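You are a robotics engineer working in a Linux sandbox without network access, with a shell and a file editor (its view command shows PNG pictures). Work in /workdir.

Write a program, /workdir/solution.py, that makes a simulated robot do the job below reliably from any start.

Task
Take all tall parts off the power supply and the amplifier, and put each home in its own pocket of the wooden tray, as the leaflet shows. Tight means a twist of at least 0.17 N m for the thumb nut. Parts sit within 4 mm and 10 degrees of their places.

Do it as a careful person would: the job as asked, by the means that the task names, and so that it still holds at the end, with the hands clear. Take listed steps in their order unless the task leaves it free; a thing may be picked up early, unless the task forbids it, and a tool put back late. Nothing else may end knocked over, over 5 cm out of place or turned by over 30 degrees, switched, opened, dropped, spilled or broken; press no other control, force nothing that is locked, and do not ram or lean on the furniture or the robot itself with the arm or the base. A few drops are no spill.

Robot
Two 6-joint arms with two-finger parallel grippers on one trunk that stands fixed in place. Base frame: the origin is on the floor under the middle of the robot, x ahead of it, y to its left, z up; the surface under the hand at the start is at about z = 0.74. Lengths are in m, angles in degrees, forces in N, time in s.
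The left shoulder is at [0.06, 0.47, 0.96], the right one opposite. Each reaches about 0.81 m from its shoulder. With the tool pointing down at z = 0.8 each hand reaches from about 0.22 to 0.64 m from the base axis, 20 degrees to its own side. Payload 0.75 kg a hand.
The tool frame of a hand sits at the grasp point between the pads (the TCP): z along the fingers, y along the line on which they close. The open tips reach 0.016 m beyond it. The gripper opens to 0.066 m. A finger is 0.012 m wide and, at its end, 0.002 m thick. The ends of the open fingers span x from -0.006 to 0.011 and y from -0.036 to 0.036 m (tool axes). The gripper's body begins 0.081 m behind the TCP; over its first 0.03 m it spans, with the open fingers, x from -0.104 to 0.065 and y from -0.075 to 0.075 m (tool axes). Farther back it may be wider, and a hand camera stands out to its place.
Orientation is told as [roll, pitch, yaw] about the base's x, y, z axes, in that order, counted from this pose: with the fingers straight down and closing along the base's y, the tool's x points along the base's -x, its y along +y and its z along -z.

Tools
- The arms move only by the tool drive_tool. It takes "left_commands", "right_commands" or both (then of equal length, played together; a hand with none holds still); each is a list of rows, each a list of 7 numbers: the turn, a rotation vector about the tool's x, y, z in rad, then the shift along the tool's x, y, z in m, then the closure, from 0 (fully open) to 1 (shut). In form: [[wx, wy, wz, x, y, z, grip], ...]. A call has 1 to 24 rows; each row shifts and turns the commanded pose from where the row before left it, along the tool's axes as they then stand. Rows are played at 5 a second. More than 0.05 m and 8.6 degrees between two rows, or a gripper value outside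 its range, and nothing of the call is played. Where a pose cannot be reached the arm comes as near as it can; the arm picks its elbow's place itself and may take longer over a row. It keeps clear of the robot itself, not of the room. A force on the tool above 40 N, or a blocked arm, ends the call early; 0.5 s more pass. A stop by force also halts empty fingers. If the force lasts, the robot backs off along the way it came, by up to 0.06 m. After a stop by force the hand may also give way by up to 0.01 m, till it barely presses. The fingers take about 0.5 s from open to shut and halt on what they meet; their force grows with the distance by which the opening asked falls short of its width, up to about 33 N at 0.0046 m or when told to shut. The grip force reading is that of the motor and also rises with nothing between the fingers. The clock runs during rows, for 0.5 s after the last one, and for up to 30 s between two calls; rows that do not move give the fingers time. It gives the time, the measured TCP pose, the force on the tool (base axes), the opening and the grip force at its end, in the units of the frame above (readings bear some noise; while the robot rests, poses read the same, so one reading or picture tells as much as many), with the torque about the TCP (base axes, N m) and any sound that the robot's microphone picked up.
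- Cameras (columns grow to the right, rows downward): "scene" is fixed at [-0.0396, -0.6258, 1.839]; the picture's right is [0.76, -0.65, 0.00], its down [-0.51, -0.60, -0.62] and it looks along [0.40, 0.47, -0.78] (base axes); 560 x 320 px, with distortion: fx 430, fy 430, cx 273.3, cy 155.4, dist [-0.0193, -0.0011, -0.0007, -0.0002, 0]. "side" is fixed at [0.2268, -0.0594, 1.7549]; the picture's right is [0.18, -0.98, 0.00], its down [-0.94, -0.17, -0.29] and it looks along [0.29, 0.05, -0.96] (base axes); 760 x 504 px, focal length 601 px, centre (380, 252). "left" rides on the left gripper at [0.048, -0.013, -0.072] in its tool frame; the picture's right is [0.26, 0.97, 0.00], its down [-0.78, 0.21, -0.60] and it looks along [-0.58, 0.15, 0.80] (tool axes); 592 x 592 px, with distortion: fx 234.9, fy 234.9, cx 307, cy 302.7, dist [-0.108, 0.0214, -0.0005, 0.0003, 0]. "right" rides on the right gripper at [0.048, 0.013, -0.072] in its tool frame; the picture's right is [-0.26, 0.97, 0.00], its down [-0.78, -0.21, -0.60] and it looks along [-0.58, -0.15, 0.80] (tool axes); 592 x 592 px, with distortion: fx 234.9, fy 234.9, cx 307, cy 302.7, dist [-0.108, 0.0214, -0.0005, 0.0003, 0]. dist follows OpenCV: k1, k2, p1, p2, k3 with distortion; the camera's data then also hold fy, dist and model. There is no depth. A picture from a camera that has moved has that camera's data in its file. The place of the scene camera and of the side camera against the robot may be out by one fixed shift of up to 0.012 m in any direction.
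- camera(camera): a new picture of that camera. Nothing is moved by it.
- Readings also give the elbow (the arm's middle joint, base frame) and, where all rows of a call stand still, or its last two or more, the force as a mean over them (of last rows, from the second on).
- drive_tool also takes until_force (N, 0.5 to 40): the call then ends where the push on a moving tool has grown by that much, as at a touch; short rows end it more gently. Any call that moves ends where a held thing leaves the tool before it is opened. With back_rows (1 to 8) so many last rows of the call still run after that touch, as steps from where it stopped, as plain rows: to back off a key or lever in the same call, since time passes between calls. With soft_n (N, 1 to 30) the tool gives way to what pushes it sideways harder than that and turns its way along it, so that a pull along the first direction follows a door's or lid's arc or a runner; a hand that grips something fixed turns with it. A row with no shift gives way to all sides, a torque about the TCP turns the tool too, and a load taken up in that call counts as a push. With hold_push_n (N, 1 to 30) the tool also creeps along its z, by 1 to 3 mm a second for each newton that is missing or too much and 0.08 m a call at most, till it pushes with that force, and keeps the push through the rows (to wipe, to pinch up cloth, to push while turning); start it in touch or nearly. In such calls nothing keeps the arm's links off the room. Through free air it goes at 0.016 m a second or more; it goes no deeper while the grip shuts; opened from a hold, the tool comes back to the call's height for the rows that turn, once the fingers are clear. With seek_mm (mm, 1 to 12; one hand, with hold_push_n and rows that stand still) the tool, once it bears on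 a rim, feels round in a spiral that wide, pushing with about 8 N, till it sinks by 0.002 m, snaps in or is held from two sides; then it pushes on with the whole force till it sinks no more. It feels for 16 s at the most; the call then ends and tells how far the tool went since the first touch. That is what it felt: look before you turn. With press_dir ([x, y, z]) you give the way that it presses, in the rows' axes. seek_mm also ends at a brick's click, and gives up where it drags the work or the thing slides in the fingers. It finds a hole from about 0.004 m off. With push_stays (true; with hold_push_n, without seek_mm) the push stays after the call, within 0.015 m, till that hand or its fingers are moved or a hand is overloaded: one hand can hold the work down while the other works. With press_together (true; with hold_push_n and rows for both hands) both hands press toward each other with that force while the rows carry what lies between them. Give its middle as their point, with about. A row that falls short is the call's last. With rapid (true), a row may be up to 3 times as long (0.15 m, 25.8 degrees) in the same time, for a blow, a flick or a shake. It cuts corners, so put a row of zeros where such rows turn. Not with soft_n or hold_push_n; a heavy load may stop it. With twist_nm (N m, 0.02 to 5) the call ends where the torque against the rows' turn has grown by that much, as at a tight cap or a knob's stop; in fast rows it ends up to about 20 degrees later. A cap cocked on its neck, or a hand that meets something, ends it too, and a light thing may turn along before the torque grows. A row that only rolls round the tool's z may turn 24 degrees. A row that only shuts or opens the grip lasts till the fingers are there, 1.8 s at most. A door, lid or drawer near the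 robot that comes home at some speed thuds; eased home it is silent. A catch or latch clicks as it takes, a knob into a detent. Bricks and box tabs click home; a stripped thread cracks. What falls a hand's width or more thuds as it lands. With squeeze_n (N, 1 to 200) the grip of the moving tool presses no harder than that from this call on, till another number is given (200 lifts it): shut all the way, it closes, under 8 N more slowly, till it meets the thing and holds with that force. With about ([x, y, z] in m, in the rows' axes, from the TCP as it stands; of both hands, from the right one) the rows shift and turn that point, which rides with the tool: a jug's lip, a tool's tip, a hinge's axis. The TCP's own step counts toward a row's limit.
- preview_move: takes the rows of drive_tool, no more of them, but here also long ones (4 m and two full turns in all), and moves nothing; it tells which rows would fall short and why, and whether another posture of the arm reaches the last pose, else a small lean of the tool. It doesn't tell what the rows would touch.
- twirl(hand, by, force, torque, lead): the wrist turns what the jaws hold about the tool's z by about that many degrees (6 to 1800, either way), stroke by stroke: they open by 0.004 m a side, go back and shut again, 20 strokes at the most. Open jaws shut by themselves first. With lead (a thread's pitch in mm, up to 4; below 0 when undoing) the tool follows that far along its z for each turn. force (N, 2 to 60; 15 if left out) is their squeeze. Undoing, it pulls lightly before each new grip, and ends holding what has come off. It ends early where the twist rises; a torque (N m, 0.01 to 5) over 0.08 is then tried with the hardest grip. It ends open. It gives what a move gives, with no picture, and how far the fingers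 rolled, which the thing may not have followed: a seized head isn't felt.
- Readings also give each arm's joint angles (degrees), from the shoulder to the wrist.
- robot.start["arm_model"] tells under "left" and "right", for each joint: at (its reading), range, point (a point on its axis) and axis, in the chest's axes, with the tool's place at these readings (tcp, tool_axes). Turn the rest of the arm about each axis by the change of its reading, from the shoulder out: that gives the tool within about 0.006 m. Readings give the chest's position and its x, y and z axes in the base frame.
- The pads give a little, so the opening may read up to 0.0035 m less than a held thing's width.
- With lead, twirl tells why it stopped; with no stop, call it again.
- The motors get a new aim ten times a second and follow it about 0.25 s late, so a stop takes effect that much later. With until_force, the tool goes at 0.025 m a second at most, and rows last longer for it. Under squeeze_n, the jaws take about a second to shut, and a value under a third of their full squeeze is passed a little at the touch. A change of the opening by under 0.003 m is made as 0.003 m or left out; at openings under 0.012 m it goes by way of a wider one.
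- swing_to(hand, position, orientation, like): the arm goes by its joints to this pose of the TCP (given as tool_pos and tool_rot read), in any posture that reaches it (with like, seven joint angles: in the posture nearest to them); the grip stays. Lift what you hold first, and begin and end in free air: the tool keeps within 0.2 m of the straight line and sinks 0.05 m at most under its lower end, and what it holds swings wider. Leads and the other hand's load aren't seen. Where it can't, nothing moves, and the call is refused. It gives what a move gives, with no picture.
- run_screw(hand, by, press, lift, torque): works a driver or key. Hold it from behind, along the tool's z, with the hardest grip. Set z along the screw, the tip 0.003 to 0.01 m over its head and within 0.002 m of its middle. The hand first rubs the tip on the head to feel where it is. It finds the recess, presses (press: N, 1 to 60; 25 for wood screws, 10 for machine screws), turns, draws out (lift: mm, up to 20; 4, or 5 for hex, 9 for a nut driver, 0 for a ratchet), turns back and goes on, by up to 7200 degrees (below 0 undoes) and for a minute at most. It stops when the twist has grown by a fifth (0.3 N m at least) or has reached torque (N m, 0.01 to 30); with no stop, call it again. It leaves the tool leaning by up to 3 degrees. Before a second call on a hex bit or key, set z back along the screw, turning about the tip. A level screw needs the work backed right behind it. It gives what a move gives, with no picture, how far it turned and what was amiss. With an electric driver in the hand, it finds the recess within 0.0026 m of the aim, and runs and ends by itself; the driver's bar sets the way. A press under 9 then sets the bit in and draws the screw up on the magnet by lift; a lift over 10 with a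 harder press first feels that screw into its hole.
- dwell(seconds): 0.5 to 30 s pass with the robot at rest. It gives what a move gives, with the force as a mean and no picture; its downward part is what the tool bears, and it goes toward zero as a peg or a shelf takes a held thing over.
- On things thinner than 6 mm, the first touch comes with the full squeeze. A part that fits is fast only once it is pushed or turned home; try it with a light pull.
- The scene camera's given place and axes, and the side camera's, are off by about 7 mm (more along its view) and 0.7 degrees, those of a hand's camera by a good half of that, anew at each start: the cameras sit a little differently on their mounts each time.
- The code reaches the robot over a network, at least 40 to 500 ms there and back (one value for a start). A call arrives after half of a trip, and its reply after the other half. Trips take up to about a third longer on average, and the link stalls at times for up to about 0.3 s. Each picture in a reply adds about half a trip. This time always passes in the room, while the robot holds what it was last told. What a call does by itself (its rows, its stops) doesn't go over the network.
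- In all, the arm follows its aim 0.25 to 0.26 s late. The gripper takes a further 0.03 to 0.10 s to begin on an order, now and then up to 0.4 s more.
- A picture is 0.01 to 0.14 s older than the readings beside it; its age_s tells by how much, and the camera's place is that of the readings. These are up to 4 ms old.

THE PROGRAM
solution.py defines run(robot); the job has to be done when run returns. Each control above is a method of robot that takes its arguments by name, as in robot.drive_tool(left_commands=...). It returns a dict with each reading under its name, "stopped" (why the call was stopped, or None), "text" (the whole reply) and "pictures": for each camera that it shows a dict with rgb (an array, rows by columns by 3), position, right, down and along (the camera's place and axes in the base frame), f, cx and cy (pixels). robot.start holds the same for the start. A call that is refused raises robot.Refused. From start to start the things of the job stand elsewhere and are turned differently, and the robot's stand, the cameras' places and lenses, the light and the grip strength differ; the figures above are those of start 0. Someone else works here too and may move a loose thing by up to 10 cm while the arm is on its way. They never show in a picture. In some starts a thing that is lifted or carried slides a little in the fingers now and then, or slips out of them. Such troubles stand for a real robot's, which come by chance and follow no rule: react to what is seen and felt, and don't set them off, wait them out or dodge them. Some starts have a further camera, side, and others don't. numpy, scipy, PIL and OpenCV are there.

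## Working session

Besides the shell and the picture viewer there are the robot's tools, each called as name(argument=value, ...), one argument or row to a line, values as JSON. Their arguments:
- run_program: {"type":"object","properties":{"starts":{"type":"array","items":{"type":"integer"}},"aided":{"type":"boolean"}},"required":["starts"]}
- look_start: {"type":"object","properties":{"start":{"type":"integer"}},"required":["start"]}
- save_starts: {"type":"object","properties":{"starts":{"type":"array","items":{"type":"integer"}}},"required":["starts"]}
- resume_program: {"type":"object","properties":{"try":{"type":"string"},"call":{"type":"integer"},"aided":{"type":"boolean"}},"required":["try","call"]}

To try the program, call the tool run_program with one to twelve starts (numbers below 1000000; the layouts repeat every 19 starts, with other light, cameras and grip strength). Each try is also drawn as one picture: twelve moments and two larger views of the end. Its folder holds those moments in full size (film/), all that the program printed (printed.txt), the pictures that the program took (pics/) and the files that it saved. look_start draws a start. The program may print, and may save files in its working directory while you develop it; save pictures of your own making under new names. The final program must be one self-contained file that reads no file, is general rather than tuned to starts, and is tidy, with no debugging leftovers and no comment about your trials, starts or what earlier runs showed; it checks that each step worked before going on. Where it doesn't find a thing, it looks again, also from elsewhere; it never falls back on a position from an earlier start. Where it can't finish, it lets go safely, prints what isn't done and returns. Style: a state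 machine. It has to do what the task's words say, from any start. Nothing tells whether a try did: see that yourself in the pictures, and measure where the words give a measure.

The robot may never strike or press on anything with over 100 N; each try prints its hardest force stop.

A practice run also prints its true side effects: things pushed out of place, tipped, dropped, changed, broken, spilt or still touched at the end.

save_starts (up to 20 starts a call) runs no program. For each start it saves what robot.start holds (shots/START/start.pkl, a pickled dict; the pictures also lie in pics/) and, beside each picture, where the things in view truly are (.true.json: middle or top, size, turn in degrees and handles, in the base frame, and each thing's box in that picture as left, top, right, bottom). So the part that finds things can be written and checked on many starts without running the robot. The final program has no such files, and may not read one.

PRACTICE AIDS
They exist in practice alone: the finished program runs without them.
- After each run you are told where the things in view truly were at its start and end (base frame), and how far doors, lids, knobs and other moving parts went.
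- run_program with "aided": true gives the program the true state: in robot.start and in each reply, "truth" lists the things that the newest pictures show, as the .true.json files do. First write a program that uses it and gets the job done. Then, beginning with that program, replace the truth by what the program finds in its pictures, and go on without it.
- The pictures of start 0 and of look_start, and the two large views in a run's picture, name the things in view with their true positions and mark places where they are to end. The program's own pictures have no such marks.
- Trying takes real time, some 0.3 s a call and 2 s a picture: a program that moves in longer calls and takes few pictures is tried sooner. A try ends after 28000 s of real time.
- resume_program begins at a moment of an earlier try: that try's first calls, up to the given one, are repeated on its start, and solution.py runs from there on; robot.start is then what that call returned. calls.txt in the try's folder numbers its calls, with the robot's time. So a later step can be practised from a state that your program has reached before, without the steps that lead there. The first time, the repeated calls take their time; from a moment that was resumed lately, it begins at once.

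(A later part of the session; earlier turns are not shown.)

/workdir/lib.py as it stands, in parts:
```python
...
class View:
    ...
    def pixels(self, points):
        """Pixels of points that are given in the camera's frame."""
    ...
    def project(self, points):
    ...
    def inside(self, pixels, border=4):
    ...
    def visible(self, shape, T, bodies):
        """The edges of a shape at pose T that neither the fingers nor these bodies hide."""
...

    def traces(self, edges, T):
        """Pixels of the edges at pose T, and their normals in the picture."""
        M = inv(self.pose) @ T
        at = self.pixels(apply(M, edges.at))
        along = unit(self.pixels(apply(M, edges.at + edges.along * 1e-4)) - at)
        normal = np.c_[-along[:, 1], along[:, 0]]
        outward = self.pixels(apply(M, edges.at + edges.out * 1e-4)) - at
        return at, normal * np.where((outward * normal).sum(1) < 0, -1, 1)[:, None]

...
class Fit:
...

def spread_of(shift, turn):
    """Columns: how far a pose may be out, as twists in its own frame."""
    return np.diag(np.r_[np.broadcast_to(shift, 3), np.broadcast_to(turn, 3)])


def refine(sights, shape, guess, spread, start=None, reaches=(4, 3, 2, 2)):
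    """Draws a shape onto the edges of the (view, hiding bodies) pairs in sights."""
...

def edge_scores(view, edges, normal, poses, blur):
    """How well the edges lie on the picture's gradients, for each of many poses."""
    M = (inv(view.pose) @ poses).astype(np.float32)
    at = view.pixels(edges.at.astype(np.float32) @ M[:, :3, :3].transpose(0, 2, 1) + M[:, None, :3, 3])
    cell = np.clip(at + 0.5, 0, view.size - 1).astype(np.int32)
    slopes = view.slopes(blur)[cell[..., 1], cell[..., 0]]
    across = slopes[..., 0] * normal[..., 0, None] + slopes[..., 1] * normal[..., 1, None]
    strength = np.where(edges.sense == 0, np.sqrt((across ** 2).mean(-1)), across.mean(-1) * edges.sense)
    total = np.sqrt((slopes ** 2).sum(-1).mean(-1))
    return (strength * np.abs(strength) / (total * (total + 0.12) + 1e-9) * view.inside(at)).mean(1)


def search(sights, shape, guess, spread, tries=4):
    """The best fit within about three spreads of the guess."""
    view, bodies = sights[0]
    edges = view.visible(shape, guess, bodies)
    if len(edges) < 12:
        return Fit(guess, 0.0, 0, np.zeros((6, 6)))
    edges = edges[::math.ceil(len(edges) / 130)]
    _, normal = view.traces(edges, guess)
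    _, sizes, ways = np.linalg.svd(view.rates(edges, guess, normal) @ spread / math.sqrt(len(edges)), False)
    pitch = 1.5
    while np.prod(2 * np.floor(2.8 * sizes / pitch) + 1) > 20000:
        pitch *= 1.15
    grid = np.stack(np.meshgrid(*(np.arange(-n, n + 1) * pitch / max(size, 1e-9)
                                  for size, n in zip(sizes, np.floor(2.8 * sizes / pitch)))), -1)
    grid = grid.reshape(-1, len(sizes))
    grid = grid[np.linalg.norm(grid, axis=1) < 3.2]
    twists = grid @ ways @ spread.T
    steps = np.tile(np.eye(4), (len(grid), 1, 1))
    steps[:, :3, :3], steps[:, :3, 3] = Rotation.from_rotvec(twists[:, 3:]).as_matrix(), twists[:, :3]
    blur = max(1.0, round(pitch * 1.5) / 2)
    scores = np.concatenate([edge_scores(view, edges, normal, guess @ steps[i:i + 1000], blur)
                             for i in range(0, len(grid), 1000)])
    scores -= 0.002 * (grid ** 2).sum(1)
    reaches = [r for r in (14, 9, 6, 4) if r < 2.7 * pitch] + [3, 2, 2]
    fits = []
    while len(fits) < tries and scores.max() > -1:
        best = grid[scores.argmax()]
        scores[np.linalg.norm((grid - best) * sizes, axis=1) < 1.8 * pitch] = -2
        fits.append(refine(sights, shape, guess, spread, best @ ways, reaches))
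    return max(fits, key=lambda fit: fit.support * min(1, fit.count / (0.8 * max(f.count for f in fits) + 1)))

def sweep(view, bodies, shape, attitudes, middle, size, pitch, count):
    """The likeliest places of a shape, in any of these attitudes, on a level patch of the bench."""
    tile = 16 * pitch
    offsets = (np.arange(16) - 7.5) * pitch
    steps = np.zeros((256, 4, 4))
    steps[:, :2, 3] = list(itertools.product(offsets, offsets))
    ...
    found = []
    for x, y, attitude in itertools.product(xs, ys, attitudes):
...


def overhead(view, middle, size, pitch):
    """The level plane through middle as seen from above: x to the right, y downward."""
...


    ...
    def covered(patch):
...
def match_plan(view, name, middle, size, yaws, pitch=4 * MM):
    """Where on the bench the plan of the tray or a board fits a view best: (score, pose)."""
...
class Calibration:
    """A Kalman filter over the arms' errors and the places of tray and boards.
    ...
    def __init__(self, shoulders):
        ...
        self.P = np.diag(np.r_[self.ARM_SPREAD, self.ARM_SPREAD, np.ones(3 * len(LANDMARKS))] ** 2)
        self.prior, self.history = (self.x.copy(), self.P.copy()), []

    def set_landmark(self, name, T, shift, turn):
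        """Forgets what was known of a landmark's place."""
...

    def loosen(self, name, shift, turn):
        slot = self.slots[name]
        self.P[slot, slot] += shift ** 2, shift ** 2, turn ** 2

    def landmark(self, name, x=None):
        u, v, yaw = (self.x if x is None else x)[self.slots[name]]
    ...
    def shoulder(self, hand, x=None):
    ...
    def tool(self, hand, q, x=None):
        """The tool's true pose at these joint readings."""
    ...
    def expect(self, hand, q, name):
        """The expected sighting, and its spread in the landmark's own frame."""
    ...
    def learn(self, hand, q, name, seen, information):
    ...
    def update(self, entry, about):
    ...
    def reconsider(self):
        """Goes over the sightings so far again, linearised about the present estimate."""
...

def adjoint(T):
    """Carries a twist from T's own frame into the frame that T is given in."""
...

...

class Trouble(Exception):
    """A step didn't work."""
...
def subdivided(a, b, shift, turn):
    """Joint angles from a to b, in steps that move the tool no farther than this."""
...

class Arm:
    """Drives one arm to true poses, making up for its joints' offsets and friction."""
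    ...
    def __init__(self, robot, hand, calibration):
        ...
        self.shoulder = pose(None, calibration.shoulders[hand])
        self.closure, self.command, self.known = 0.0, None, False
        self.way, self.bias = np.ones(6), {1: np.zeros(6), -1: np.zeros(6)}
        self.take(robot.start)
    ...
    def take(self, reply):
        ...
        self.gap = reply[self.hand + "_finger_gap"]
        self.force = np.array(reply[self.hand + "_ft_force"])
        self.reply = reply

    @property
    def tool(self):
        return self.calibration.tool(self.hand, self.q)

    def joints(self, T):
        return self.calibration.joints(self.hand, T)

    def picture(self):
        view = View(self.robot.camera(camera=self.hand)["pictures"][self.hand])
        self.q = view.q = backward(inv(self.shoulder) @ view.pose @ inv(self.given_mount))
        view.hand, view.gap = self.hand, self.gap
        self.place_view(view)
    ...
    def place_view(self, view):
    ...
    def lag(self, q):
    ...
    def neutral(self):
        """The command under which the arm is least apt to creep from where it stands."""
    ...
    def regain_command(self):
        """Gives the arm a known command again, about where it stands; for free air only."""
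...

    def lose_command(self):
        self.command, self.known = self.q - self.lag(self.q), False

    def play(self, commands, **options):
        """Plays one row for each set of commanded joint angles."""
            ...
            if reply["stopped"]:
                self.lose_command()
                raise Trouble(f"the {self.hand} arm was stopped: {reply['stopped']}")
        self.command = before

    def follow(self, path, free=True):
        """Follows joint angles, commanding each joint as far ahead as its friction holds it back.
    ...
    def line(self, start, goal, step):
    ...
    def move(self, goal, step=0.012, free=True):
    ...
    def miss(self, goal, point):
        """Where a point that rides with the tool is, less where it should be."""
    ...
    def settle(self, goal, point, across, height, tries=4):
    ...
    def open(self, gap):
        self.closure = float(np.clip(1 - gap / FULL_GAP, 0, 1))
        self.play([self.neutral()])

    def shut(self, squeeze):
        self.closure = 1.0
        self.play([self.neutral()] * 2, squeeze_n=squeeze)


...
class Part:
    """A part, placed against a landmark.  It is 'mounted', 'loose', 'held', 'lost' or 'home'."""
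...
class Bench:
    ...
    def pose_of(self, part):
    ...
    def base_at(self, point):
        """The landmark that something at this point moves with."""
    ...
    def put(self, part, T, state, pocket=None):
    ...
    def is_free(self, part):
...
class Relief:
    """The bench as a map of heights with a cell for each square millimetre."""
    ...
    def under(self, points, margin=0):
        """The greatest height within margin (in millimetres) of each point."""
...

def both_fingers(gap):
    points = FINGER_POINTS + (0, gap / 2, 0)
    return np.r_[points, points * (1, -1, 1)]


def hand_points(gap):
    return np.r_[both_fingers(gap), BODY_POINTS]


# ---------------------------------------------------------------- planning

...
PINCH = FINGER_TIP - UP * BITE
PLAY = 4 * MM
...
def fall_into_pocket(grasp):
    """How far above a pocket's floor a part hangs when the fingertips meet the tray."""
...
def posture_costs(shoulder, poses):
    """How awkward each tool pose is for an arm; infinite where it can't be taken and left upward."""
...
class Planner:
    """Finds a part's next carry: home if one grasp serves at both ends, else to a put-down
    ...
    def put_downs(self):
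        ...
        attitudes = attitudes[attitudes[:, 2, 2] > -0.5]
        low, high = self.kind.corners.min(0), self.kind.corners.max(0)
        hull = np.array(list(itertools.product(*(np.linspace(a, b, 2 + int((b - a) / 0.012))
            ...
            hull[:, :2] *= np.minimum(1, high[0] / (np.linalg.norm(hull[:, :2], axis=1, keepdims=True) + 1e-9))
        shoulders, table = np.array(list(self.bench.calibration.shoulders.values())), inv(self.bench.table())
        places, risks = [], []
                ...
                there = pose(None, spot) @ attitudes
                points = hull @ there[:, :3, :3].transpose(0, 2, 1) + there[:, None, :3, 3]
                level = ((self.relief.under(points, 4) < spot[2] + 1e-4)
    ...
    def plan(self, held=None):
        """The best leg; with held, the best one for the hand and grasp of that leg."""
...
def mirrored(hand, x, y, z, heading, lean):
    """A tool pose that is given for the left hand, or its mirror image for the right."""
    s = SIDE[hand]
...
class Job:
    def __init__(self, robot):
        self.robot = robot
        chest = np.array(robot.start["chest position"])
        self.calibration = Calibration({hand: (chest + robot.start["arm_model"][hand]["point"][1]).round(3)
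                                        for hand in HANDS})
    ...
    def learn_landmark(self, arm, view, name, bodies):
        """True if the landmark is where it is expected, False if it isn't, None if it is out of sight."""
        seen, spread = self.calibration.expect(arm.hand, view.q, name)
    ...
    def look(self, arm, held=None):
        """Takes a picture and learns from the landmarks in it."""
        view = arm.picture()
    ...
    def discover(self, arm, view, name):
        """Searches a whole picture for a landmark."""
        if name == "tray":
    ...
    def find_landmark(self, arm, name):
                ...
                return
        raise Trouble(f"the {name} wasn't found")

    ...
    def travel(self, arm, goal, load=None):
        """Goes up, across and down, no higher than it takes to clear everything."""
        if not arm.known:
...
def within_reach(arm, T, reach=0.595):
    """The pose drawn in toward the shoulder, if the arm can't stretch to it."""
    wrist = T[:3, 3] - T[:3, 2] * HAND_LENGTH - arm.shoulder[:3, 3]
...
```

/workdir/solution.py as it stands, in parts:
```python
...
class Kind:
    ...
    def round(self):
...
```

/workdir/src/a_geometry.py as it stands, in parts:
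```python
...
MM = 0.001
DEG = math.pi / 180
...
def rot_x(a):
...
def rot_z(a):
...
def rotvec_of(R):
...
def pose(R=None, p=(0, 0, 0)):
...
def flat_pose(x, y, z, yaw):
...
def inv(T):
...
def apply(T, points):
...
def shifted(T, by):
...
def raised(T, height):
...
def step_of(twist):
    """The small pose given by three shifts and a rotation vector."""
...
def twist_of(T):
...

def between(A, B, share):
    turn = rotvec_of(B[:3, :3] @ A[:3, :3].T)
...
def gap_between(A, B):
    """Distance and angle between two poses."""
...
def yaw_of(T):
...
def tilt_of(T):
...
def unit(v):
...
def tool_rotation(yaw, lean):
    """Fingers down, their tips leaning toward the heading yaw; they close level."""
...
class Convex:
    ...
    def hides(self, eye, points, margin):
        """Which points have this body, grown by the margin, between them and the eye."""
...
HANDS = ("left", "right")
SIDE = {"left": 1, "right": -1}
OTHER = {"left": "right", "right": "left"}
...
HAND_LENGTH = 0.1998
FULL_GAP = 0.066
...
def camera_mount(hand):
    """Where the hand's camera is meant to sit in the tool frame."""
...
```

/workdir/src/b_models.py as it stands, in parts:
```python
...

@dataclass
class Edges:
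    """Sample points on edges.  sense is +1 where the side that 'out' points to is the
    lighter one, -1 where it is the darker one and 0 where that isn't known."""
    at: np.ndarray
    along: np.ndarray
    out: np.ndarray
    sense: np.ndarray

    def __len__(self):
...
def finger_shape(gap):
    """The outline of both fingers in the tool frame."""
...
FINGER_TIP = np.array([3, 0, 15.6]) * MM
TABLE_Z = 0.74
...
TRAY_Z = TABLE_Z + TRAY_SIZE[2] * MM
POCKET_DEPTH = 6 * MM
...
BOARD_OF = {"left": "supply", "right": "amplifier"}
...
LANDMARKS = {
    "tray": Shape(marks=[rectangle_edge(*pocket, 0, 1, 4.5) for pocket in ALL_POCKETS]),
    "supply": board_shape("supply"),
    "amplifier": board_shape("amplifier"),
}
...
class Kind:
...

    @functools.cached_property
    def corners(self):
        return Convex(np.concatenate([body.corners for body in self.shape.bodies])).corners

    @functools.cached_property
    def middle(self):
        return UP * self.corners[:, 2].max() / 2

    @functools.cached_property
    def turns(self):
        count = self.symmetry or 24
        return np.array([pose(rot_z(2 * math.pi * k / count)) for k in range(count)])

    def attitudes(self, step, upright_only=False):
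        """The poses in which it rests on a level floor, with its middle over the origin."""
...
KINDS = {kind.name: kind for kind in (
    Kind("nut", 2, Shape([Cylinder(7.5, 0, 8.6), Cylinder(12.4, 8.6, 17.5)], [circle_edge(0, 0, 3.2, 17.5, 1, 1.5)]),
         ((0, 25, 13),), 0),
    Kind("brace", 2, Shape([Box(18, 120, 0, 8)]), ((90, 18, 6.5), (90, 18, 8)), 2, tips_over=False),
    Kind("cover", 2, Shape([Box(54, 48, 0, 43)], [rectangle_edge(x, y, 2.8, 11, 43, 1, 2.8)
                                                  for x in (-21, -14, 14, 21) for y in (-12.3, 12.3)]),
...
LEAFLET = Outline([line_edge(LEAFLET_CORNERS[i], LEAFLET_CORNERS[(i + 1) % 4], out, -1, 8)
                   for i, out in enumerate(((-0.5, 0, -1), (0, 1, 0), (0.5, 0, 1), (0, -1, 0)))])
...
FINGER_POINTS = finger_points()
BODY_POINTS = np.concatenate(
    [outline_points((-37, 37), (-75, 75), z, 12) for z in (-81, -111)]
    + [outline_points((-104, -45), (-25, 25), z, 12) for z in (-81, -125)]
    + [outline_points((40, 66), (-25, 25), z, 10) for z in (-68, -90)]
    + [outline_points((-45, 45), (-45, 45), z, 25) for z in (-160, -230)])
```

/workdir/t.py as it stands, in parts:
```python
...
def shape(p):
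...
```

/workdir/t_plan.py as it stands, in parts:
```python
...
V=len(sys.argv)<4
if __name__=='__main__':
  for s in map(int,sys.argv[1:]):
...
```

```bash
cd /workdir && python3 - <<'E'
s=open('src/c_vision.py').read()
a=s.index('def edge_scores('); b=s.index('def search(')
s=s[:a]+'''def edge_scores(view, edges, normal, poses, blur, blind=None):
    """For each of many poses and each edge: how well it lies on the picture's gradients, and if it is in sight."""
    M = (inv(view.pose) @ poses).astype(np.float32)
    at = view.pixels(edges.at.astype(np.float32) @ M[:, :3, :3].transpose(0, 2, 1) + M[:, None, :3, 3])
    cell = np.clip(at + 0.5, 0, view.size - 1).astype(np.int32)
    slopes = view.slopes(blur)[cell[..., 1], cell[..., 0]]
    across = slopes[..., 0] * normal[..., 0, None] + slopes[..., 1] * normal[..., 1, None]
    strength = np.where(edges.sense == 0, np.sqrt((across ** 2).mean(-1)), across.mean(-1) * edges.sense)
    total = np.sqrt((slopes ** 2).sum(-1).mean(-1))
    in_sight = view.inside(at) if blind is None else view.inside(at) & ~blind[cell[..., 1], cell[..., 0]]
    return strength * np.abs(strength) / (total * (total + 0.12) + 1e-9) * in_sight, in_sight


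'''+s[b:]
s=s.replace("scores = np.concatenate([edge_scores(view, edges, normal, guess @ steps[i:i + 1000], blur)\n","scores = np.concatenate([edge_scores(view, edges, normal, guess @ steps[i:i + 1000], blur)[0].mean(1)\n")
s=s.replace('''    view, bodies = sights[0]
    edges = view.visible(shape, guess, bodies)
    if len(edges) < 12:''','''    view, edges = max(((view, view.visible(shape, guess, bodies)) for view, bodies in sights), key=lambda e: len(e[1]))
    if len(edges) < 12:''')
a=s.index('def sweep('); b=s.index('def overhead(')
s=s[:a]+'''def sweep(sights, shape, attitudes, tiles, pitch, count):
    """The likeliest poses of a shape that rests in one of these attitudes on one of the tiles' points."""
    blinds = [view.covered(bodies) for view, bodies in sights]
    found = []
    for points, attitude in itertools.product(tiles, attitudes):
        poses = np.tile(attitude, (len(points), 1, 1))
        poses[:, :3, 3] += points
        T, total, seen = shifted(attitude, points.mean(0)), np.zeros(len(points)), np.full(len(points), 60.0)
        for (view, _), blind in zip(sights, blinds):
            if view.inside(view.project(T[:3, 3]), -30):
                edges = shape.edges(apply(inv(T), view.pose[:3, 3]))
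                edges = edges[::math.ceil(len(edges) / 90)]
                blur = max(1.0, round(1.2 * view.focal[0] * pitch / gap_between(T, view.pose)[0]) / 2)
                scores, in_sight = edge_scores(view, edges, view.traces(edges, T)[1], poses, blur, blind)
                total, seen = total + scores.sum(1), seen + in_sight.sum(1)
        found.append(((total / seen).max(), poses[(total / seen).argmax()]))
    best = []
    for _, T in sorted(found, key=lambda entry: -entry[0]):
        if len(best) < count and all(np.greater(gap_between(T, other), (3 * pitch, 25 * DEG)).any() for other in best):
            best.append(T)
    return best


'''+s[b:]
s=s.replace('''    def traces(self, edges, T):''','''    def covered(self, bodies):
        """The pixels that show the fingers or these bodies."""
        cells = np.stack(np.meshgrid(*(np.arange(1.5, n, 4) for n in self.size)), -1)
        plain = cv2.undistortPoints(((cells - self.centre) / self.focal).reshape(-1, 1, 2), np.eye(3), self.dist)
        rays, mask = np.c_[plain[:, 0], np.ones(len(plain))], np.zeros(len(plain), bool)
        for body, place, margin in self.fingers + bodies:
            M = inv(place) @ self.pose
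            mask |= body.hides(M[:3, 3], apply(M, rays), margin + MM)
        return mask.reshape(cells.shape[:2]).repeat(4, 0).repeat(4, 1)

    def traces(self, edges, T):''')
s=s.replace('''def spread_of(shift, turn):
    """Columns: how far a pose may be out, as twists in its own frame."""
    return np.diag(np.r_[np.broadcast_to(shift, 3), np.broadcast_to(turn, 3)])
''','''def spread_of(shift, turn, about=np.eye(4)):
    """Columns: how far a pose may be out along and round the axes of 'about', as twists in its own frame."""
    return adjoint(about) @ np.diag(np.r_[np.broadcast_to(shift, 3) * MM, np.broadcast_to(turn, 3) * DEG])
''')
a=s.index('def adjoint(T):'); adj=s[a:].rstrip()+'\n\n\n'; s=s[:a]
s=s.replace('''        self.prior, self.history = (self.x.copy(), self.P.copy()), []
''','''        self.prior, self.history = (self.x.copy(), self.P.copy()), []
''')
s=s.replace('''    def loosen(self, name, shift, turn):
        slot = self.slots[name]
        self.P[slot, slot] += shift ** 2, shift ** 2, turn ** 2

''','')
open('src/c_vision.py','w').write(s)
g=open('src/a_geometry.py').read()
g=g.replace('def between(A, B, share):',adj+'def between(A, B, share):')
open('src/a_geometry.py','w').write(g)

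s=open('src/d_arm.py').read()
s=s.replace('''        self.closure, self.command, self.known = 0.0, None, False
''','''        self.closure, self.command, self.known, self.hold = 0.0, None, False, None
''')
s=s.replace('''class Arm:''','''@dataclass
class Hold:
    """What a hand holds: the kind of part, the tool's pose on it and the fingers' opening."""
    kind: Kind
    grasp: np.ndarray
    gap: float


class Arm:''')
s=s.replace('''        self.force = np.array(reply[self.hand + "_ft_force"])
        self.reply = reply
''','')
s=s.replace('''    def lose_command(self):
        self.command, self.known = self.q - self.lag(self.q), False

''','')
s=s.replace('''                self.lose_command()
                raise Trouble(f"the {self.hand} arm was stopped: {reply['stopped']}")
        self.command = before
''','''                self.command, self.known = self.q, False
                raise Trouble(reply["stopped"])
        self.command = before
        if self.hold and not self.holding:
            raise Trouble(f"the {self.hold.kind.name} left the {self.hand} hand")
''')
s=s.replace('''    def joints(self, T):''','''    @property
    def holding(self):
        return self.hold is not None and abs(self.gap - self.hold.gap) < 5 * MM

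    def points(self, gap=None):
        """Points on the hand and on what it holds."""
        fingers = both_fingers(self.gap if gap is None else gap)
        load = [apply(inv(self.hold.grasp), self.hold.kind.cloud)] if self.hold else []
        return np.concatenate([fingers, BODY_POINTS] + load)

    def joints(self, T):''')
s=s.replace('''        self.closure = float(np.clip(1 - gap / FULL_GAP, 0, 1))
''','''        self.closure, self.hold = float(np.clip(1 - gap / FULL_GAP, 0, 1)), None
''')
s=s.replace('''    def shut(self, squeeze):
        self.closure = 1.0
        self.play([self.neutral()] * 2, squeeze_n=squeeze)
''','''    def shut(self):
        self.closure = 1.0
        self.play([self.neutral()] * 2, squeeze_n=FIRM_GRIP)
''').replace('''class Trouble(''','''FIRM_GRIP = 30


class Trouble(''')
open('src/d_arm.py','w').write(s.rstrip()+'\n\n\n')

s=open('src/e_plan.py').read()
a=s.index('def both_fingers('); b=s.index('# ---------------------------------------------------------------- planning')
s=s[:a]+s[b:]
a=s.index('        low, high = self.kind.corners.min(0)'); b=s.index('        shoulders, table = ')
s=s[:a]+s[b:]
s=s.replace('points = hull @ there','points = self.kind.cloud @ there')
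open('src/e_plan.py','w').write(s)
s=open('src/b_models.py').read()
s=s.replace('''    @functools.cached_property
    def middle(self):''','''    @functools.cached_property
    def cloud(self):
        """Points that fill the box or the drum round it."""
        low, high = self.corners.min(0), self.corners.max(0)
        points = np.array(list(itertools.product(*(np.linspace(a, b, 2 + int((b - a) / 0.012))
                                                   for a, b in zip(low, high)))))
        if not self.symmetry:
            points[:, :2] *= np.minimum(1, high[0] / (np.linalg.norm(points[:, :2], axis=1, keepdims=True) + 1e-9))
        return points

    @functools.cached_property
    def middle(self):''')
s=s.rstrip()+'''


def both_fingers(gap):
    points = FINGER_POINTS + (0, gap / 2, 0)
    return np.r_[points, points * (1, -1, 1)]


'''
open('src/b_models.py','w').write(s)
E
cat > src/f_job.py <<'E'
# ---------------------------------------------------------------- moving about and looking

def mirrored(hand, x, y, z, heading, lean):
    """A tool pose that is given for the left hand, or its mirror image for the right."""
    s = SIDE[hand]
    return pose(tool_rotation(s * heading * DEG, lean * DEG), (x, s * y, z))


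def within_reach(arm, T, reach=0.597):
    """The pose drawn in toward the shoulder, if the arm can't stretch to it."""
    wrist = T[:3, 3] - T[:3, 2] * HAND_LENGTH - arm.shoulder[:3, 3]
    share = math.sqrt(reach ** 2 - wrist[2] ** 2) / math.hypot(wrist[0], wrist[1])
    return shifted(T, np.array([wrist[0], wrist[1], 0]) * min(0, share - 1))


PARKED = (0.33, 0.42, 0.96, 0, 15)
LOOKOUTS = {
    "tray": [(0.41, 0.06, 0.95, -5, 25), (0.45, 0.1, 0.97, -35, 20), (0.36, 0.0, 0.99, -15, 20)],
    "board": [(0.44, 0.34, 0.95, 0, 22), (0.48, 0.3, 0.97, 20, 15), (0.4, 0.42, 0.99, -20, 20)],
}
# Poses for calibrating, as offsets from a landmark's middle.
TRAY_VIEWS = [(-0.02, 0.15, 0.11, -75, 5), (0.0, 0.02, 0.1, -40, 38), (-0.07, 0.13, 0.1, 15, 12),
              (-0.09, 0.04, 0.11, -110, 10)]
BOARD_VIEWS = [(0.05, 0.0, 0.13, 0, 5), (0.01, -0.05, 0.13, -80, 10), (0.0, 0.05, 0.13, 70, 10)]
SURE = 0.38


class Workplace:
    """The robot at its bench."""

    def __init__(self, robot):
        chest = np.array(robot.start["chest position"])
        self.calibration = Calibration({hand: (chest + robot.start["arm_model"][hand]["point"][1]).round(3)
                                        for hand in HANDS})
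        self.arms = {hand: Arm(robot, hand, self.calibration) for hand in HANDS}
        self.bench = Bench(self.calibration)
        self.found = set()

    # ------------------------------------------------------------ moving

    def travel(self, arm, goal):
        """Goes up, across and down, no higher than it takes to clear everything."""
        if not arm.known:
            arm.regain_command()
        other = self.arms[OTHER[arm.hand]]
        if other.known and gap_between(other.tool, mirrored(other.hand, *PARKED))[0] > 0.05 and not arm.parking:
            self.park(other)
        start, points = arm.tool, arm.points()
        relief = Relief(self.bench) if self.found == set(LANDMARKS) else None
        low = min(start[2, 3], goal[2, 3])
        for rise in np.arange(0, 0.2, 0.008):
            up, down = (within_reach(arm, raised(T, max(0, low + rise - T[2, 3]))) for T in (start, goal))
            across = subdivided(arm.joints(up), arm.joints(down), 0.012, 3 * DEG)
            poses = np.array([up] + [self.calibration.tool(arm.hand, q) for q in across])
            if relief is None or relief.room(poses, points, 14).min() > 12 * MM:
                break
        path = arm.line(start, up, 0.015) + [arm.joints(up)] if gap_between(start, up)[0] > MM else []
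        path += subdivided(arm.joints(up), arm.joints(down), 0.035, 7.5 * DEG)
        path += [arm.joints(down)] + arm.line(down, goal, 0.015) if gap_between(down, goal)[0] > MM else []
        arm.follow(path)

    def park(self, arm):
        arm.parking = True
        self.travel(arm, mirrored(arm.hand, *PARKED))
        arm.parking = False

    def above(self, arm, T, least, gap=None):
        """The pose raised by least or more, till the hand is clear of everything."""
        room = Relief(self.bench).room(T[None], arm.points(gap), 14)[0]
        return within_reach(arm, raised(T, max(least, 14 * MM - room)))

    # ------------------------------------------------------------ landmarks

    def learn_fingers(self, arm, view):
        seen, spread = self.calibration.expect(arm.hand, view.q, "fingers")
        view.fingers = []
        fit = search([(view, [])], finger_shape(view.gap), view.pose @ seen, spread)
        if fit.support > 0.55:
            self.calibration.learn(arm.hand, view.q, "fingers", inv(view.pose) @ fit.pose, fit.information)
        arm.place_view(view)

    def learn_landmark(self, arm, view, name):
        """True if the landmark is where it is expected, False if it isn't, None if it is out of sight."""
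        bodies = self.bench.bodies() if self.found == set(LANDMARKS) else []
        if arm.hold:
            bodies += [(body, view.tool @ inv(arm.hold.grasp), 2 * MM) for body in arm.hold.kind.shape.bodies]
        seen, spread = self.calibration.expect(arm.hand, view.q, name)
        if len(view.visible(LANDMARKS[name], view.pose @ seen, bodies)) < 50:
            return None
        fit = search([(view, bodies)], LANDMARKS[name], view.pose @ seen, spread)
        if fit.support < SURE or fit.count < 40:
            return False
        self.calibration.learn(arm.hand, view.q, name, inv(view.pose) @ fit.pose, fit.information)
        arm.place_view(view)
        return True

    def look(self, arm):
        """Takes a picture and learns from the landmarks in it."""
        view = arm.picture()
        view.landmarks = {name: self.learn_landmark(arm, view, name)
                          for name in ("tray", BOARD_OF[arm.hand]) if name in self.found}
        return view

    def discover(self, view, name):
        """Searches a whole picture for a landmark."""
        if name == "tray":
            middle, size, yaws = (0.5, 0.0), (0.5, 0.5), np.r_[-132:-47:4, 48:133:4]
        else:
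            middle, size, yaws = (0.5, 0.345 * SIDE[view.hand]), (0.45, 0.4), np.r_[-110:-69:4]
        _, guess = match_plan(view, name, middle, size, yaws * DEG)
        fit = search([(view, [])], LANDMARKS[name], guess, spread_of([4, 4, 7], [2.2, 2.2, 1.2]), tries=8)
        return fit if fit.support > SURE and fit.count > 80 else None

    def find_landmark(self, arm, name):
        """Looks for a landmark from one lookout after another."""
        for lookout in LOOKOUTS["tray" if name == "tray" else "board"]:
            self.travel(arm, mirrored(arm.hand, *lookout))
            view = arm.picture()
            if not any(entry[0] == arm.hand for entry in self.calibration.history):
                self.learn_fingers(arm, view)
            fit = self.discover(view, name)
            if fit:
                if name not in self.found or self.found == set(LANDMARKS):
                    self.calibration.set_landmark(name, fit.pose, 0.05, 6 * DEG)
                    self.found.add(name)
                self.calibration.learn(arm.hand, view.q, name, inv(view.pose) @ fit.pose, fit.information)
                return view
        raise Trouble(f"the {name} wasn't found")

    def calibrate(self, arm, name, offsets):
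        """Finds a landmark and looks at it from all sides; gives the views."""
        views = [self.find_landmark(arm, name)]
        for offset in offsets:
            self.calibration.reconsider()
            middle = self.calibration.landmark(name)[:3, 3]
            self.travel(arm, within_reach(arm, shifted(mirrored(arm.hand, *offset), middle)))
            views.append(self.look(arm))
        self.calibration.reconsider()
        return views

    def sights(self, views, but=None):
        """The views as the calibration now places them, each with what may stand in its way."""
        for view in views:
            self.arms[view.hand].place_view(view)
        return [(view, self.bench.bodies(but)) for view in views]

    def find_leaflet(self, views):
        guess = flat_pose(0.69, 0.0, TABLE_Z, 0.0)
        sights = sorted(self.sights(views), key=lambda sight: -len(sight[0].visible(LEAFLET, guess, [])))[:6]
        spread = spread_of([25, 35, 0], [0, 0, 7])[:, [0, 1, 5]]
        rough = [search([sight], LEAFLET, guess, spread).pose for sight in sights[:3]]
        fit = max((refine(sights, LEAFLET, T, spread, reaches=(9, 6, 4, 3, 2)) for T in rough),
                  key=lambda fit: fit.support)
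        return fit.pose if fit.support > 0.3 else None

    # ------------------------------------------------------------ parts

    def fit_part(self, part, views, guess, shift, turn):
        """The part's best fit near a guess; shift and turn are spreads along and round the base's axes."""
        spread = spread_of(shift, turn, pose(guess[:3, :3].T, part.kind.middle))
        return search(self.sights(views, part), part.kind.shape, guess, spread)

    def fit_held(self, arm, view, shift, turn):
        """The held part's best fit; shift and turn are spreads along and round the tool's axes."""
        spread = spread_of(shift, turn, arm.hold.grasp @ pose(None, PINCH))
        return search([(view, [])], arm.hold.kind.shape, view.tool @ inv(arm.hold.grasp), spread)

    def viewpoints(self, point, count):
        """An arm, and poses from which its camera sees a point from sides as far apart as may be."""
        turns = np.array([tool_rotation(heading * DEG, lean * DEG) for heading in range(-180, 180, 20)
                          for lean in (0, 15, 30, 45)])
        poses = np.array([pose(R, point - R[:, 2] * distance) for R in turns for distance in (0.1, 0.13, 0.18)])
        room = Relief(self.bench).room(poses, np.r_[both_fingers(FULL_GAP), BODY_POINTS], 14)
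        free = (room > 20 * MM) & (poses[:, 2, 3] > TABLE_Z + 0.095)
        far = 8 * np.linalg.norm(poses[:, :3, 3] - point, axis=1)
        costs = {hand: np.where(free, posture_costs(self.calibration.shoulders[hand], poses) + far, np.inf)
                 for hand in HANDS}
        hand = min(HANDS, key=lambda hand: np.minimum(np.sort(costs[hand])[:40], 20).sum())
        bearings, cost, chosen = unit((poses @ camera_mount(hand))[:, :3, 3] - point), costs[hand], []
        while len(chosen) < count and np.isfinite(cost).any():
            chosen.append(poses[cost.argmin()])
            cost = cost + 5 * np.exp(-(np.linalg.norm(bearings - bearings[cost.argmin()], axis=1) / 0.45) ** 2)
        return self.arms[hand], chosen

    def look_round(self, point, count=3):
        arm, poses = self.viewpoints(point, count)
        views = []
        for T in poses:
            self.travel(arm, T)
            if arm.closure > 0:
                arm.open(FULL_GAP)
            views.append(self.look(arm))
        return views

    def hunt(self, part, views, middle, reach, upright_only=False):
        """The best fit of a part that lies anywhere within reach of the middle, or None."""
        kind, relief = part.kind, Relief(self.bench, but=part)
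        girth = np.ptp(kind.corners, axis=0).min()
        pitch = np.clip(girth / 8, 2 * MM, 4 * MM)
        cells = np.array([(x, y, 0) for x in np.arange(-7.5, 8) for y in np.arange(-7.5, 8)]) * pitch
        steps = np.arange(-math.ceil(reach / 16 / pitch), math.ceil(reach / 16 / pitch) + 1) * 16 * pitch
        tiles = []
        for x, y in itertools.product(steps, steps):
            points = middle + (x, y, 0) + cells
            points[:, 2] = relief.under(points, 5)
            points = points[(np.abs(points[:, 2] - TRAY_Z) < 0.013) & (math.hypot(x, y) < reach + 8 * pitch)]
            tiles += [points] if len(points) else []
        guesses = sweep(self.sights(views, part), kind.shape, kind.attitudes(15 * DEG, upright_only), tiles, pitch, 10)
        fits = [self.fit_part(part, views, T, 2.5, 5) for T in guesses]
        return max((fit for fit in fits if fit.count > 60), key=lambda fit: fit.support, default=None)


E
cat > src/g_states.py <<'E'
# ---------------------------------------------------------------- the job, as a state machine

State = enum.Enum("State", "SURVEY CHOOSE SEARCH REACH UNSCREW GRIP PULL CARRY SET_DOWN RELEASE "
                           "INSPECT RECOVER FINISH DONE")

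MOST_TRIES = 10
SEEN = 0.3
NUT_STROKE, NUT_PITCH, MOST_STROKES = 300 * DEG, 1 * MM, 16


def squared(grasp, planned):
    """The grasp once the fingers have centred the part and turned it square to their pads."""
    about = pose(None, PINCH)
    off = twist_of(inv(planned @ about) @ grasp @ about)
    return planned @ about @ step_of(off * (1, 0, 1, 0, 1, 0)) @ inv(about)


class Job(Workplace):
    """Each state is the method of its name, which gives the next state."""

    def __init__(self, robot):
        super().__init__(robot)
        self.refused = robot.Refused
        self.part = self.leg = self.arm = None

    def run(self):
        state = State.SURVEY
        while state is not State.DONE:
            try:
                state = getattr(self, state.name.lower())()
            except (Trouble, self.refused) as trouble:
                print(f"{state.name.lower()}: {trouble}")
                state = State.DONE if state is State.FINISH else State.RECOVER

    def survey(self):
        """Calibrates both arms and finds tray, boards, leaflet and cover."""
        for arm in self.arms.values():
            self.park(arm)
        views = {}
        for hand, arm in self.arms.items():
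            views[hand] = self.calibrate(arm, "tray", TRAY_VIEWS) + self.calibrate(arm, BOARD_OF[hand], BOARD_VIEWS)
        self.bench.leaflet = self.find_leaflet(views["left"] + views["right"])
        cover = self.bench.parts[-1]
        fit = self.hunt(cover, views["left"][-4:], self.calibration.landmark("supply")[:3, 3], 0.27, True)
        if fit:
            self.bench.put(cover, fit.pose, "lost")
        return State.CHOOSE

    def choose(self):
        """Plans the next carry: of the part in hand's reach if it isn't home yet, else by the leaflet's order."""
        order = list(KINDS.values())
        parts = [part for part in self.bench.parts
                 if part.state != "home" and part.tries < MOST_TRIES and self.bench.is_free(part)]
        parts.sort(key=lambda part: (part.state != "lost", part is not self.part, order.index(part.kind)))
        for kind, group in itertools.groupby(parts, lambda part: (part.kind, part.state)):
            group = list(group)
            if group[0].state == "lost":
                self.part = group[0]
                return State.SEARCH
            leg, part = min(((Planner(self.bench, part).plan(), part) for part in group), key=lambda o: o[0].cost)
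            if np.isfinite(leg.cost):
                self.part, self.leg, self.arm = part, leg, self.arms[leg.hand]
                part.tries += 1
                return State.REACH
        return State.INSPECT

    def search(self):
        """Looks for a part whose place isn't known, first where it was last."""
        part = self.part
        part.tries += 1
        last = self.bench.pose_of(part)
        middle = np.r_[apply(last, part.kind.middle)[:2], TRAY_Z]
        views = self.look_round(middle)
        fit = self.fit_part(part, views, last, 2.5, 5)
        if fit.support < 0.5:
            fit = self.hunt(part, views, middle, 0.1)
        if fit and fit.support > SEEN:
            self.bench.put(part, fit.pose, "loose")
        else:
            part.tries = MOST_TRIES
        return State.CHOOSE

    def reach(self):
        """Brings the hand over the part and makes sure that the part is there."""
        arm, part = self.arm, self.part
        expected = self.bench.pose_of(part)
        self.travel(arm, self.above(arm, expected @ self.leg.grasp, 0.035, FULL_GAP))
        if arm.closure > 0:
            arm.open(FULL_GAP)
        view = self.look(arm)
        expected = self.bench.pose_of(part)
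        fit = self.fit_part(part, [view], expected, (1.5, 1.5, 0.4), (0.5, 0.5, 2))
        if part.state == "mounted":
            return State.UNSCREW if part.kind.name == "nut" else State.GRIP
        if fit.support < SEEN:
            part.state = "lost"
            return State.CHOOSE
        self.bench.put(part, fit.pose, "loose")
        return State.GRIP

    def close_on(self, grasp):
        """Lowers the open fingers round the part and shuts them."""
        arm, part, width = self.arm, self.part, self.leg.width
        goal = self.bench.pose_of(part) @ grasp
        arm.move(goal, 0.006)
        arm.settle(goal, FINGER_TIP, 1.5 * MM, 1.2 * MM, 2)
        if arm.miss(goal, FINGER_TIP)[2] > 3.5 * MM:
            raise Trouble(f"the fingers didn't get down round the {part.kind.name}")
        arm.shut()
        if not -4.5 * MM < arm.gap - width < 2 * MM:
            raise Trouble(f"the fingers didn't close on the {part.kind.name}")
        arm.hold = Hold(part.kind, squared(inv(self.bench.pose_of(part)) @ arm.tool, grasp), arm.gap)

    def come_over(self, grasp):
        """Narrows the fingers and brings their tips to just above the part."""
        arm, T = self.arm, self.bench.pose_of(self.part)
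        arm.open(self.leg.width + 2 * PLAY + MM)
        tips = apply(T @ grasp, both_fingers(arm.gap))[:, 2].min()
        over = raised(T @ grasp, apply(T, self.part.kind.corners)[:, 2].max() - tips + 4 * MM)
        arm.move(over)
        arm.settle(over, FINGER_TIP, 2 * MM, 3 * MM, 2)

    def grip(self):
        self.come_over(self.leg.grasp)
        self.close_on(self.leg.grasp)
        self.fit_held(self.arm, self.arm.picture(), (2.5, 0.4, 2.5), (1, 6, 1))
        return State.PULL

    def unscrew(self):
        """Turns the nut stroke by stroke, till it follows a light pull."""
        arm, part = self.arm, self.part

        def grasp_at(spin):
            turn = arm.joints(self.bench.pose_of(part) @ self.leg.grasp)[5] - spin
            return pose(rot_z(turn)) @ self.leg.grasp

        def arc(start):
            return [arm.joints(self.bench.pose_of(part) @ grasp_at(spin))
                    for spin in np.linspace(start, -start, 38)[1:]]

        half = NUT_STROKE / 2
        self.travel(arm, self.above(arm, self.bench.pose_of(part) @ grasp_at(half), 0.02))
        self.come_over(grasp_at(half))
        for _ in range(MOST_STROKES):
            self.close_on(grasp_at(half))
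            arm.follow(arc(half), free=False)
            part.local = raised(part.local, NUT_PITCH * NUT_STROKE / (2 * math.pi))
            if self.rises(arm.tool, (0.006, 0.012)):
                part.state = "held"
                return State.CARRY
            arm.play([arm.neutral()])
            arm.open(self.leg.width + 2 * PLAY + 2 * MM)
            arm.follow(arc(-half), free=False)
        raise Trouble("the nut doesn't come off")

    def rises(self, start, heights):
        """Whether the hand follows upward pulls to each of these heights."""
        for height in heights:
            self.arm.move(raised(start, height), 0.004, free=False)
            if self.arm.tool[2, 3] - start[2, 3] < height * 0.5:
                return False
        return True

    def pull(self):
        """Draws the part straight off its seat, rocking it if it holds on."""
        arm, start = self.arm, self.arm.tool
        about = pose(None, PINCH)
        for height, rock in ((0.01, 0), (0.012, 3), (0.012, -3), (0.016, 5), (0.016, -5), (0.02, 7), (0.02, -7)):
            arm.move(raised(start @ about @ pose(rot_x(rock * DEG)) @ inv(about), height), 0.004, free=False)
            if arm.tool[2, 3] - start[2, 3] > 0.6 * height:
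                self.part.state = "held"
                arm.move(self.above(arm, start, 0.02), 0.008, free=False)
                return State.CARRY
        raise Trouble(f"the {self.part.kind.name} doesn't come off")

    def carry(self):
        """Takes the part over its goal and checks the goal and how the part sits in the fingers."""
        arm = self.arm
        self.base = self.bench.base_at(self.leg.goal[:3, 3])
        if self.part.kind.name == "nut":
            self.leg.grasp = arm.hold.grasp
            self.leg = Planner(self.bench, self.part).plan(self.leg)
            self.base = self.bench.base_at(self.leg.goal[:3, 3])
        self.local = inv(self.calibration.landmark(self.base)) @ self.leg.goal
        self.travel(arm, self.above(arm, self.leg.goal @ arm.hold.grasp, 0.025))
        view = self.look(arm)
        if view.landmarks["tray"] is False:
            self.find_landmark(arm, "tray")
            self.leg.grasp = arm.hold.grasp
            self.leg = Planner(self.bench, self.part).plan(self.leg)
            return State.CARRY
        self.fit_held(arm, view, (2.5, 0.4, 2.5), (1, 6, 1))
        return State.SET_DOWN

    def set_down(self):
        """Lowers the part till it bears; its height then tells whether it is in its pocket."""
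        arm, grasp = self.arm, self.arm.hold.grasp
        depth = POCKET_DEPTH if self.leg.pocket else 0
        fall = fall_into_pocket(grasp) if self.leg.pocket else 0
        foot = inv(grasp)[:3, 3]
        for nudge in np.array([(0, 0), (0, 0), (0, 0), (1, 1), (-1, -1), (1, -1), (-1, 1), (0, 0)]) * MM:
            goal = shifted(self.calibration.landmark(self.base) @ self.local @ grasp, np.r_[nudge, 0])
            over = raised(goal, depth + 3 * MM)
            arm.move(over, 0.008)
            arm.settle(over, foot, (0.8 if depth else 2.5) * MM, 2 * MM, 2)
            arm.move(raised(goal, fall - 3 * MM), 0.003, free=False)
            height = arm.miss(goal, foot)[2]
            if height < fall - 2 * MM:
                arm.move(raised(goal, fall - 5.5 * MM), 0.003, free=False)
            if not depth or height < (fall + depth) / 2:
                return State.RELEASE
            arm.move(raised(goal, 0.018), 0.006, free=False)
            self.fit_held(arm, self.look(arm), (2.5, 0.4, 2.5), (1, 6, 1))
        raise Trouble(f"the {self.part.kind.name} doesn't go into its pocket")

    def release(self):
        """Lets go, rises and looks whether the part stands as it should."""
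        arm, part = self.arm, self.part
        arm.play([arm.neutral()])
        goal = self.calibration.landmark(self.base) @ self.local
        if not self.leg.pocket:
            goal = shifted(goal, ((arm.tool @ inv(arm.hold.grasp))[:3, 3] - goal[:3, 3]) * (1, 1, 0))
        arm.open(self.leg.width + 2 * PLAY)
        self.bench.put(part, goal, "home" if self.leg.pocket else "loose", self.leg.pocket)
        arm.move(self.above(arm, arm.tool, 0.035, FULL_GAP), 0.008)
        arm.open(FULL_GAP)
        view = self.look(arm)
        fit = self.fit_part(part, [view], self.bench.pose_of(part), (1, 1, 0.4), (0.5, 0.5, 2))
        if fit.support < SEEN:
            part.state, part.pocket = "lost", None
        elif not self.leg.pocket:
            self.bench.put(part, fit.pose, "loose")
        return State.CHOOSE

    def inspect(self):
        return State.FINISH

    def recover(self):
        """Gets the hand clear after something went wrong."""
        arm, part = self.arm, self.part
        if arm is None:
            return State.FINISH
        if part.state == "held":
            part.tries += 1
            if arm.holding and part.tries < MOST_TRIES:
                arm.move(self.above(arm, arm.tool, 0.015), 0.008, free=False)
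                return State.CARRY
            self.bench.put(part, arm.tool @ inv(arm.hold.grasp), "lost")
        elif part.state != "mounted":
            part.state, part.pocket = "lost", None
        arm.hold = None
        if arm.gap > 5 * MM:
            arm.open(arm.gap + 2 * PLAY)
        arm.move(within_reach(arm, raised(arm.tool, max(0.02, TABLE_Z + 0.11 - arm.tool[2, 3]))), 0.008, free=False)
        return State.CHOOSE

    def finish(self):
        left = [part.kind.name for part in self.bench.parts if part.state != "home"]
        print("Not in the tray: " + ", ".join(left) if left else "All parts are in their pockets.")
        for arm in self.arms.values():
            self.park(arm)
        return State.DONE


def run(robot):
    Job(robot).run()
E
sed -i 's/self.closure, self.command, self.known, self.hold = 0.0, None, False, None/&\n        self.parking = False/' src/d_arm.py
cat > xdev.py <<'E'
# ---- development wrapper: logging, snapshots, resuming
import sys,pickle,time,os,traceback,copy
sys.path.insert(0,'/workdir')
from dev import Logged
U=np.array([1e3,1e3,1e3,1/DEG,1/DEG,1/DEG])
LOG=open('log.txt','w'); J=[None]; R=[None]
def log(*a): print(*a,file=LOG,flush=True)
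def r1(x): return ' '.join('%.1f'%v for v in x)
def wrap(cls,name,after):
    f=getattr(cls,name)
    def g(self,*a,**k):
        t=time.process_time(); r=f(self,*a,**k); after(self,r,time.process_time()-t,*a,**k); return r
    setattr(cls,name,g)
def tags(views): return [v.call for v in views]
_pic=Arm.picture
def picture(self):
    v=_pic(self); v.call=R[0].n; return v
Arm.picture=picture
REC=open('rec.pkl','wb')
def rec(what,**k): pickle.dump((what,k),REC); REC.flush()
def vinfo(v): return dict(call=v.call,hand=v.hand,pose=v.pose,tool=v.tool,gap=v.gap)
def a_fit_part(self,f,dt,part,views,guess,shift,turn):
    d=f.pose@pose(None,part.kind.middle); g=guess@pose(None,part.kind.middle)
    log('    fit',part.kind.name,tags(views),'%.2f'%f.support,f.count,'|',r1((d[:3,3]-g[:3,3])*1e3),'|',r1(rotvec_of(d[:3,:3]@g[:3,:3].T)/DEG))
    rec('fit',state=J[0].now,kind=part.kind.name,index=self.bench.parts.index(part),views=[vinfo(v) for v in views],guess=guess,fit=f.pose,support=f.support,bench=bench_state(self.bench))
wrap(Workplace,'fit_part',a_fit_part)
def a_fit_held(self,f,dt,arm,view,*a):
    P=pose(None,PINCH); t=twist_of(inv(P)@inv(view.tool)@f.pose@arm.hold.grasp@P)*U
    log('    held',view.call,'%.2f'%f.support,f.count,'|',r1(t[:3]),'|',r1(t[3:]))
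    rec('held',state=J[0].now,kind=arm.hold.kind.name,view=vinfo(view),grasp=arm.hold.grasp,fit=f.pose,support=f.support)
wrap(Workplace,'fit_held',a_fit_held)
def a_hunt(self,f,dt,part,views,middle,reach,*a):
    log('    hunt',part.kind.name,tags(views),'%.0fs'%dt,f and ('%.2f'%f.support,f.count,np.round(apply(f.pose,part.kind.middle),4).tolist(),'tilt %.0f yaw %.0f'%(tilt_of(f.pose)/DEG,yaw_of(f.pose)/DEG)))
    rec('hunt',kind=part.kind.name,index=self.bench.parts.index(part),views=[vinfo(v) for v in views],middle=middle,reach=reach,fit=f and f.pose,bench=bench_state(self.bench))
wrap(Workplace,'hunt',a_hunt)
_search=search
def search(sights,shape,guess,spread,*a,**k):
    f=_search(sights,shape,guess,spread,*a,**k)
    for n,s in LANDMARKS.items():
        if s is shape:
            D=inv(sights[0][0].pose); log('      mark',n[:4],getattr(sights[0][0],'call',''),'%.2f'%f.support,f.count,r1(twist_of(inv(guess)@f.pose)*U))
    return f
_miss=Arm.miss
def a_miss(self,m,dt,goal,point): log('      miss',r1(m*1e3),'c',R[0].n)
wrap(Arm,'miss',a_miss)
def bench_state(B): return dict(x=B.calibration.x.copy(),leaflet=B.leaflet,parts=[(p.kind.name,p.base,p.local,p.state,p.pocket,p.tries) for p in B.parts])
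def snapshot(job):
    return dict(cal=copy.deepcopy({k:v for k,v in job.calibration.__dict__.items()}),bench=bench_state(job.bench),part=job.part and job.bench.parts.index(job.part),
      arms={h:copy.deepcopy({k:v for k,v in a.__dict__.items() if k not in('robot','calibration','hold')}) for h,a in job.arms.items()})
def restore(job,d):
    job.calibration.__dict__.update(d['cal'])
    for h,a in d['arms'].items(): job.arms[h].__dict__.update(a)
    job.bench.leaflet=d['bench']['leaflet']; job.bench.parts=[Part(KINDS[n],*r) for n,*r in d['bench']['parts']]
    job.part=None if d['part'] is None else job.bench.parts[d['part']]; job.found=set(LANDMARKS)
def state_wrapper(name):
    f=getattr(Job,name)
    def g(self):
        self.now=name
        if name=='choose':
            os.makedirs('snap',exist_ok=True); pickle.dump(snapshot(self),open('snap/%d.pkl'%R[0].n,'wb'))
        log(name.upper() if name=='choose' else '  '+name,R[0].n,'t %.0f'%R[0].t)
        try: r=f(self)
        except Trouble as e: log('  !!',name,self.part and self.part.kind.name,R[0].n,e); raise
        if name=='choose' and r is State.REACH:
            L=self.leg; log('  =>',self.part.kind.name,self.part.state,L.hand,'lean',round(math.atan2(-L.grasp[2,0],-L.grasp[2,2])/DEG),'cost %.1f'%L.cost,L.pocket or np.round(L.goal[:3,3],3))
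        if name=='survey':
            for n in LANDMARKS: T=self.calibration.landmark(n); log('  ',n,np.round(T[:3,3],4),round(yaw_of(T)/DEG,2))
            T=self.bench.leaflet; log('   leaflet',T is not None and (np.round(T[:3,3],3),round(yaw_of(T)/DEG,1)))
        return r
    setattr(Job,name,g)
for s in State:
    if s is not State.DONE: state_wrapper(s.name.lower())
RESUME=None
def run(robot):
    t0=time.time(); robot=R[0]=Logged(robot,log)
    if RESUME:
        d=pickle.load(open('/workdir/runs/%s/snap/%d.pkl'%RESUME,'rb')); robot.n=RESUME[1]
        robot.start=dict(pickle.load(open('/workdir/runs/%s/log.pkl'%RESUME[0],'rb'))[2]); pickle.dump(('start',{},robot.start,''),open('log.pkl','wb')); robot._f=open('log.pkl','ab')
    job=J[0]=Job(robot)
    if RESUME:
        restore(job,d); job.survey=lambda: State.CHOOSE
    try: job.run()
    finally: log('real %.0f cpu %.0f'%(time.time()-t0,time.process_time()))
E
cat > dev.py <<'E'
"""dev helpers: logging proxy for the robot"""
import pickle, numpy as np, time
class Logged:
    def __init__(s, robot, log=print):
        s._r=robot; s.start=robot.start; s.Refused=robot.Refused; s._f=open('log.pkl','wb'); s.n=0; s.t=0; s.log=log
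        pickle.dump(('start',{},robot.start,''),s._f); s._f.flush()
    def __getattr__(s,name):
        f=getattr(s._r,name)
        def g(**kw):
            try: r=f(**kw)
            except s.Refused as e:
                pickle.dump((name,kw,{'refused':str(e)},s.n),s._f); s._f.flush(); raise
            s.n+=1; s.t=r.get('t',s.t)
            if r.get('heard'): s.log('      heard',r['heard'],s.n)
            pickle.dump((name,kw,r,s.n),s._f); s._f.flush(); return r
        return g
def load(path):
    out=[]
    with open(path+'/log.pkl','rb') as f:
        while True:
            try: out.append(pickle.load(f))
            except EOFError: break
    return out
E
cat > build.py <<'E'
import glob,sys
def text(): return ''.join(open(f).read() for f in sorted(glob.glob('/workdir/src/*.py')))
if __name__=='__main__':
    s=text(); open('/workdir/lib.py','w').write(s)
    a=sys.argv[1:]
    if a:
        if a[0]!='final':
            s+='\n\n'+open('/workdir/xdev.py').read()
            if a[0]!='dev': s=s.replace('RESUME=None','RESUME=(%r,%s)'%(a[0],a[1]))
            for f in a:
                if f.endswith('.py'): s+='\n\n'+open(f).read()
        open('/workdir/solution.py','w').write(s)
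E
python3 build.py dev && python3 -m pyflakes lib.py 2>/dev/null; python3 -c "import lib" && python3 t_plan.py 14; df -h /workdir | tail -1
```

```text
14 4s nut l0:3@(0.36,-0.01,0) r10:0|nut l0:3@(0.36,-0.01,0) r10:0|bra l0:3@(0.36,-0.01,0) r0:1|cov !!!|nc r20:2|nc r-30:3|wc l0:0|cho l20:1|cho l20:2|tra l10:0|sb r0:0|sc r0:0|sc r0:0|lb r0:0|lb r0:0|fc r0:0|fc r0:0
/dev/vda        252G  2.5G   79G   3% /
```

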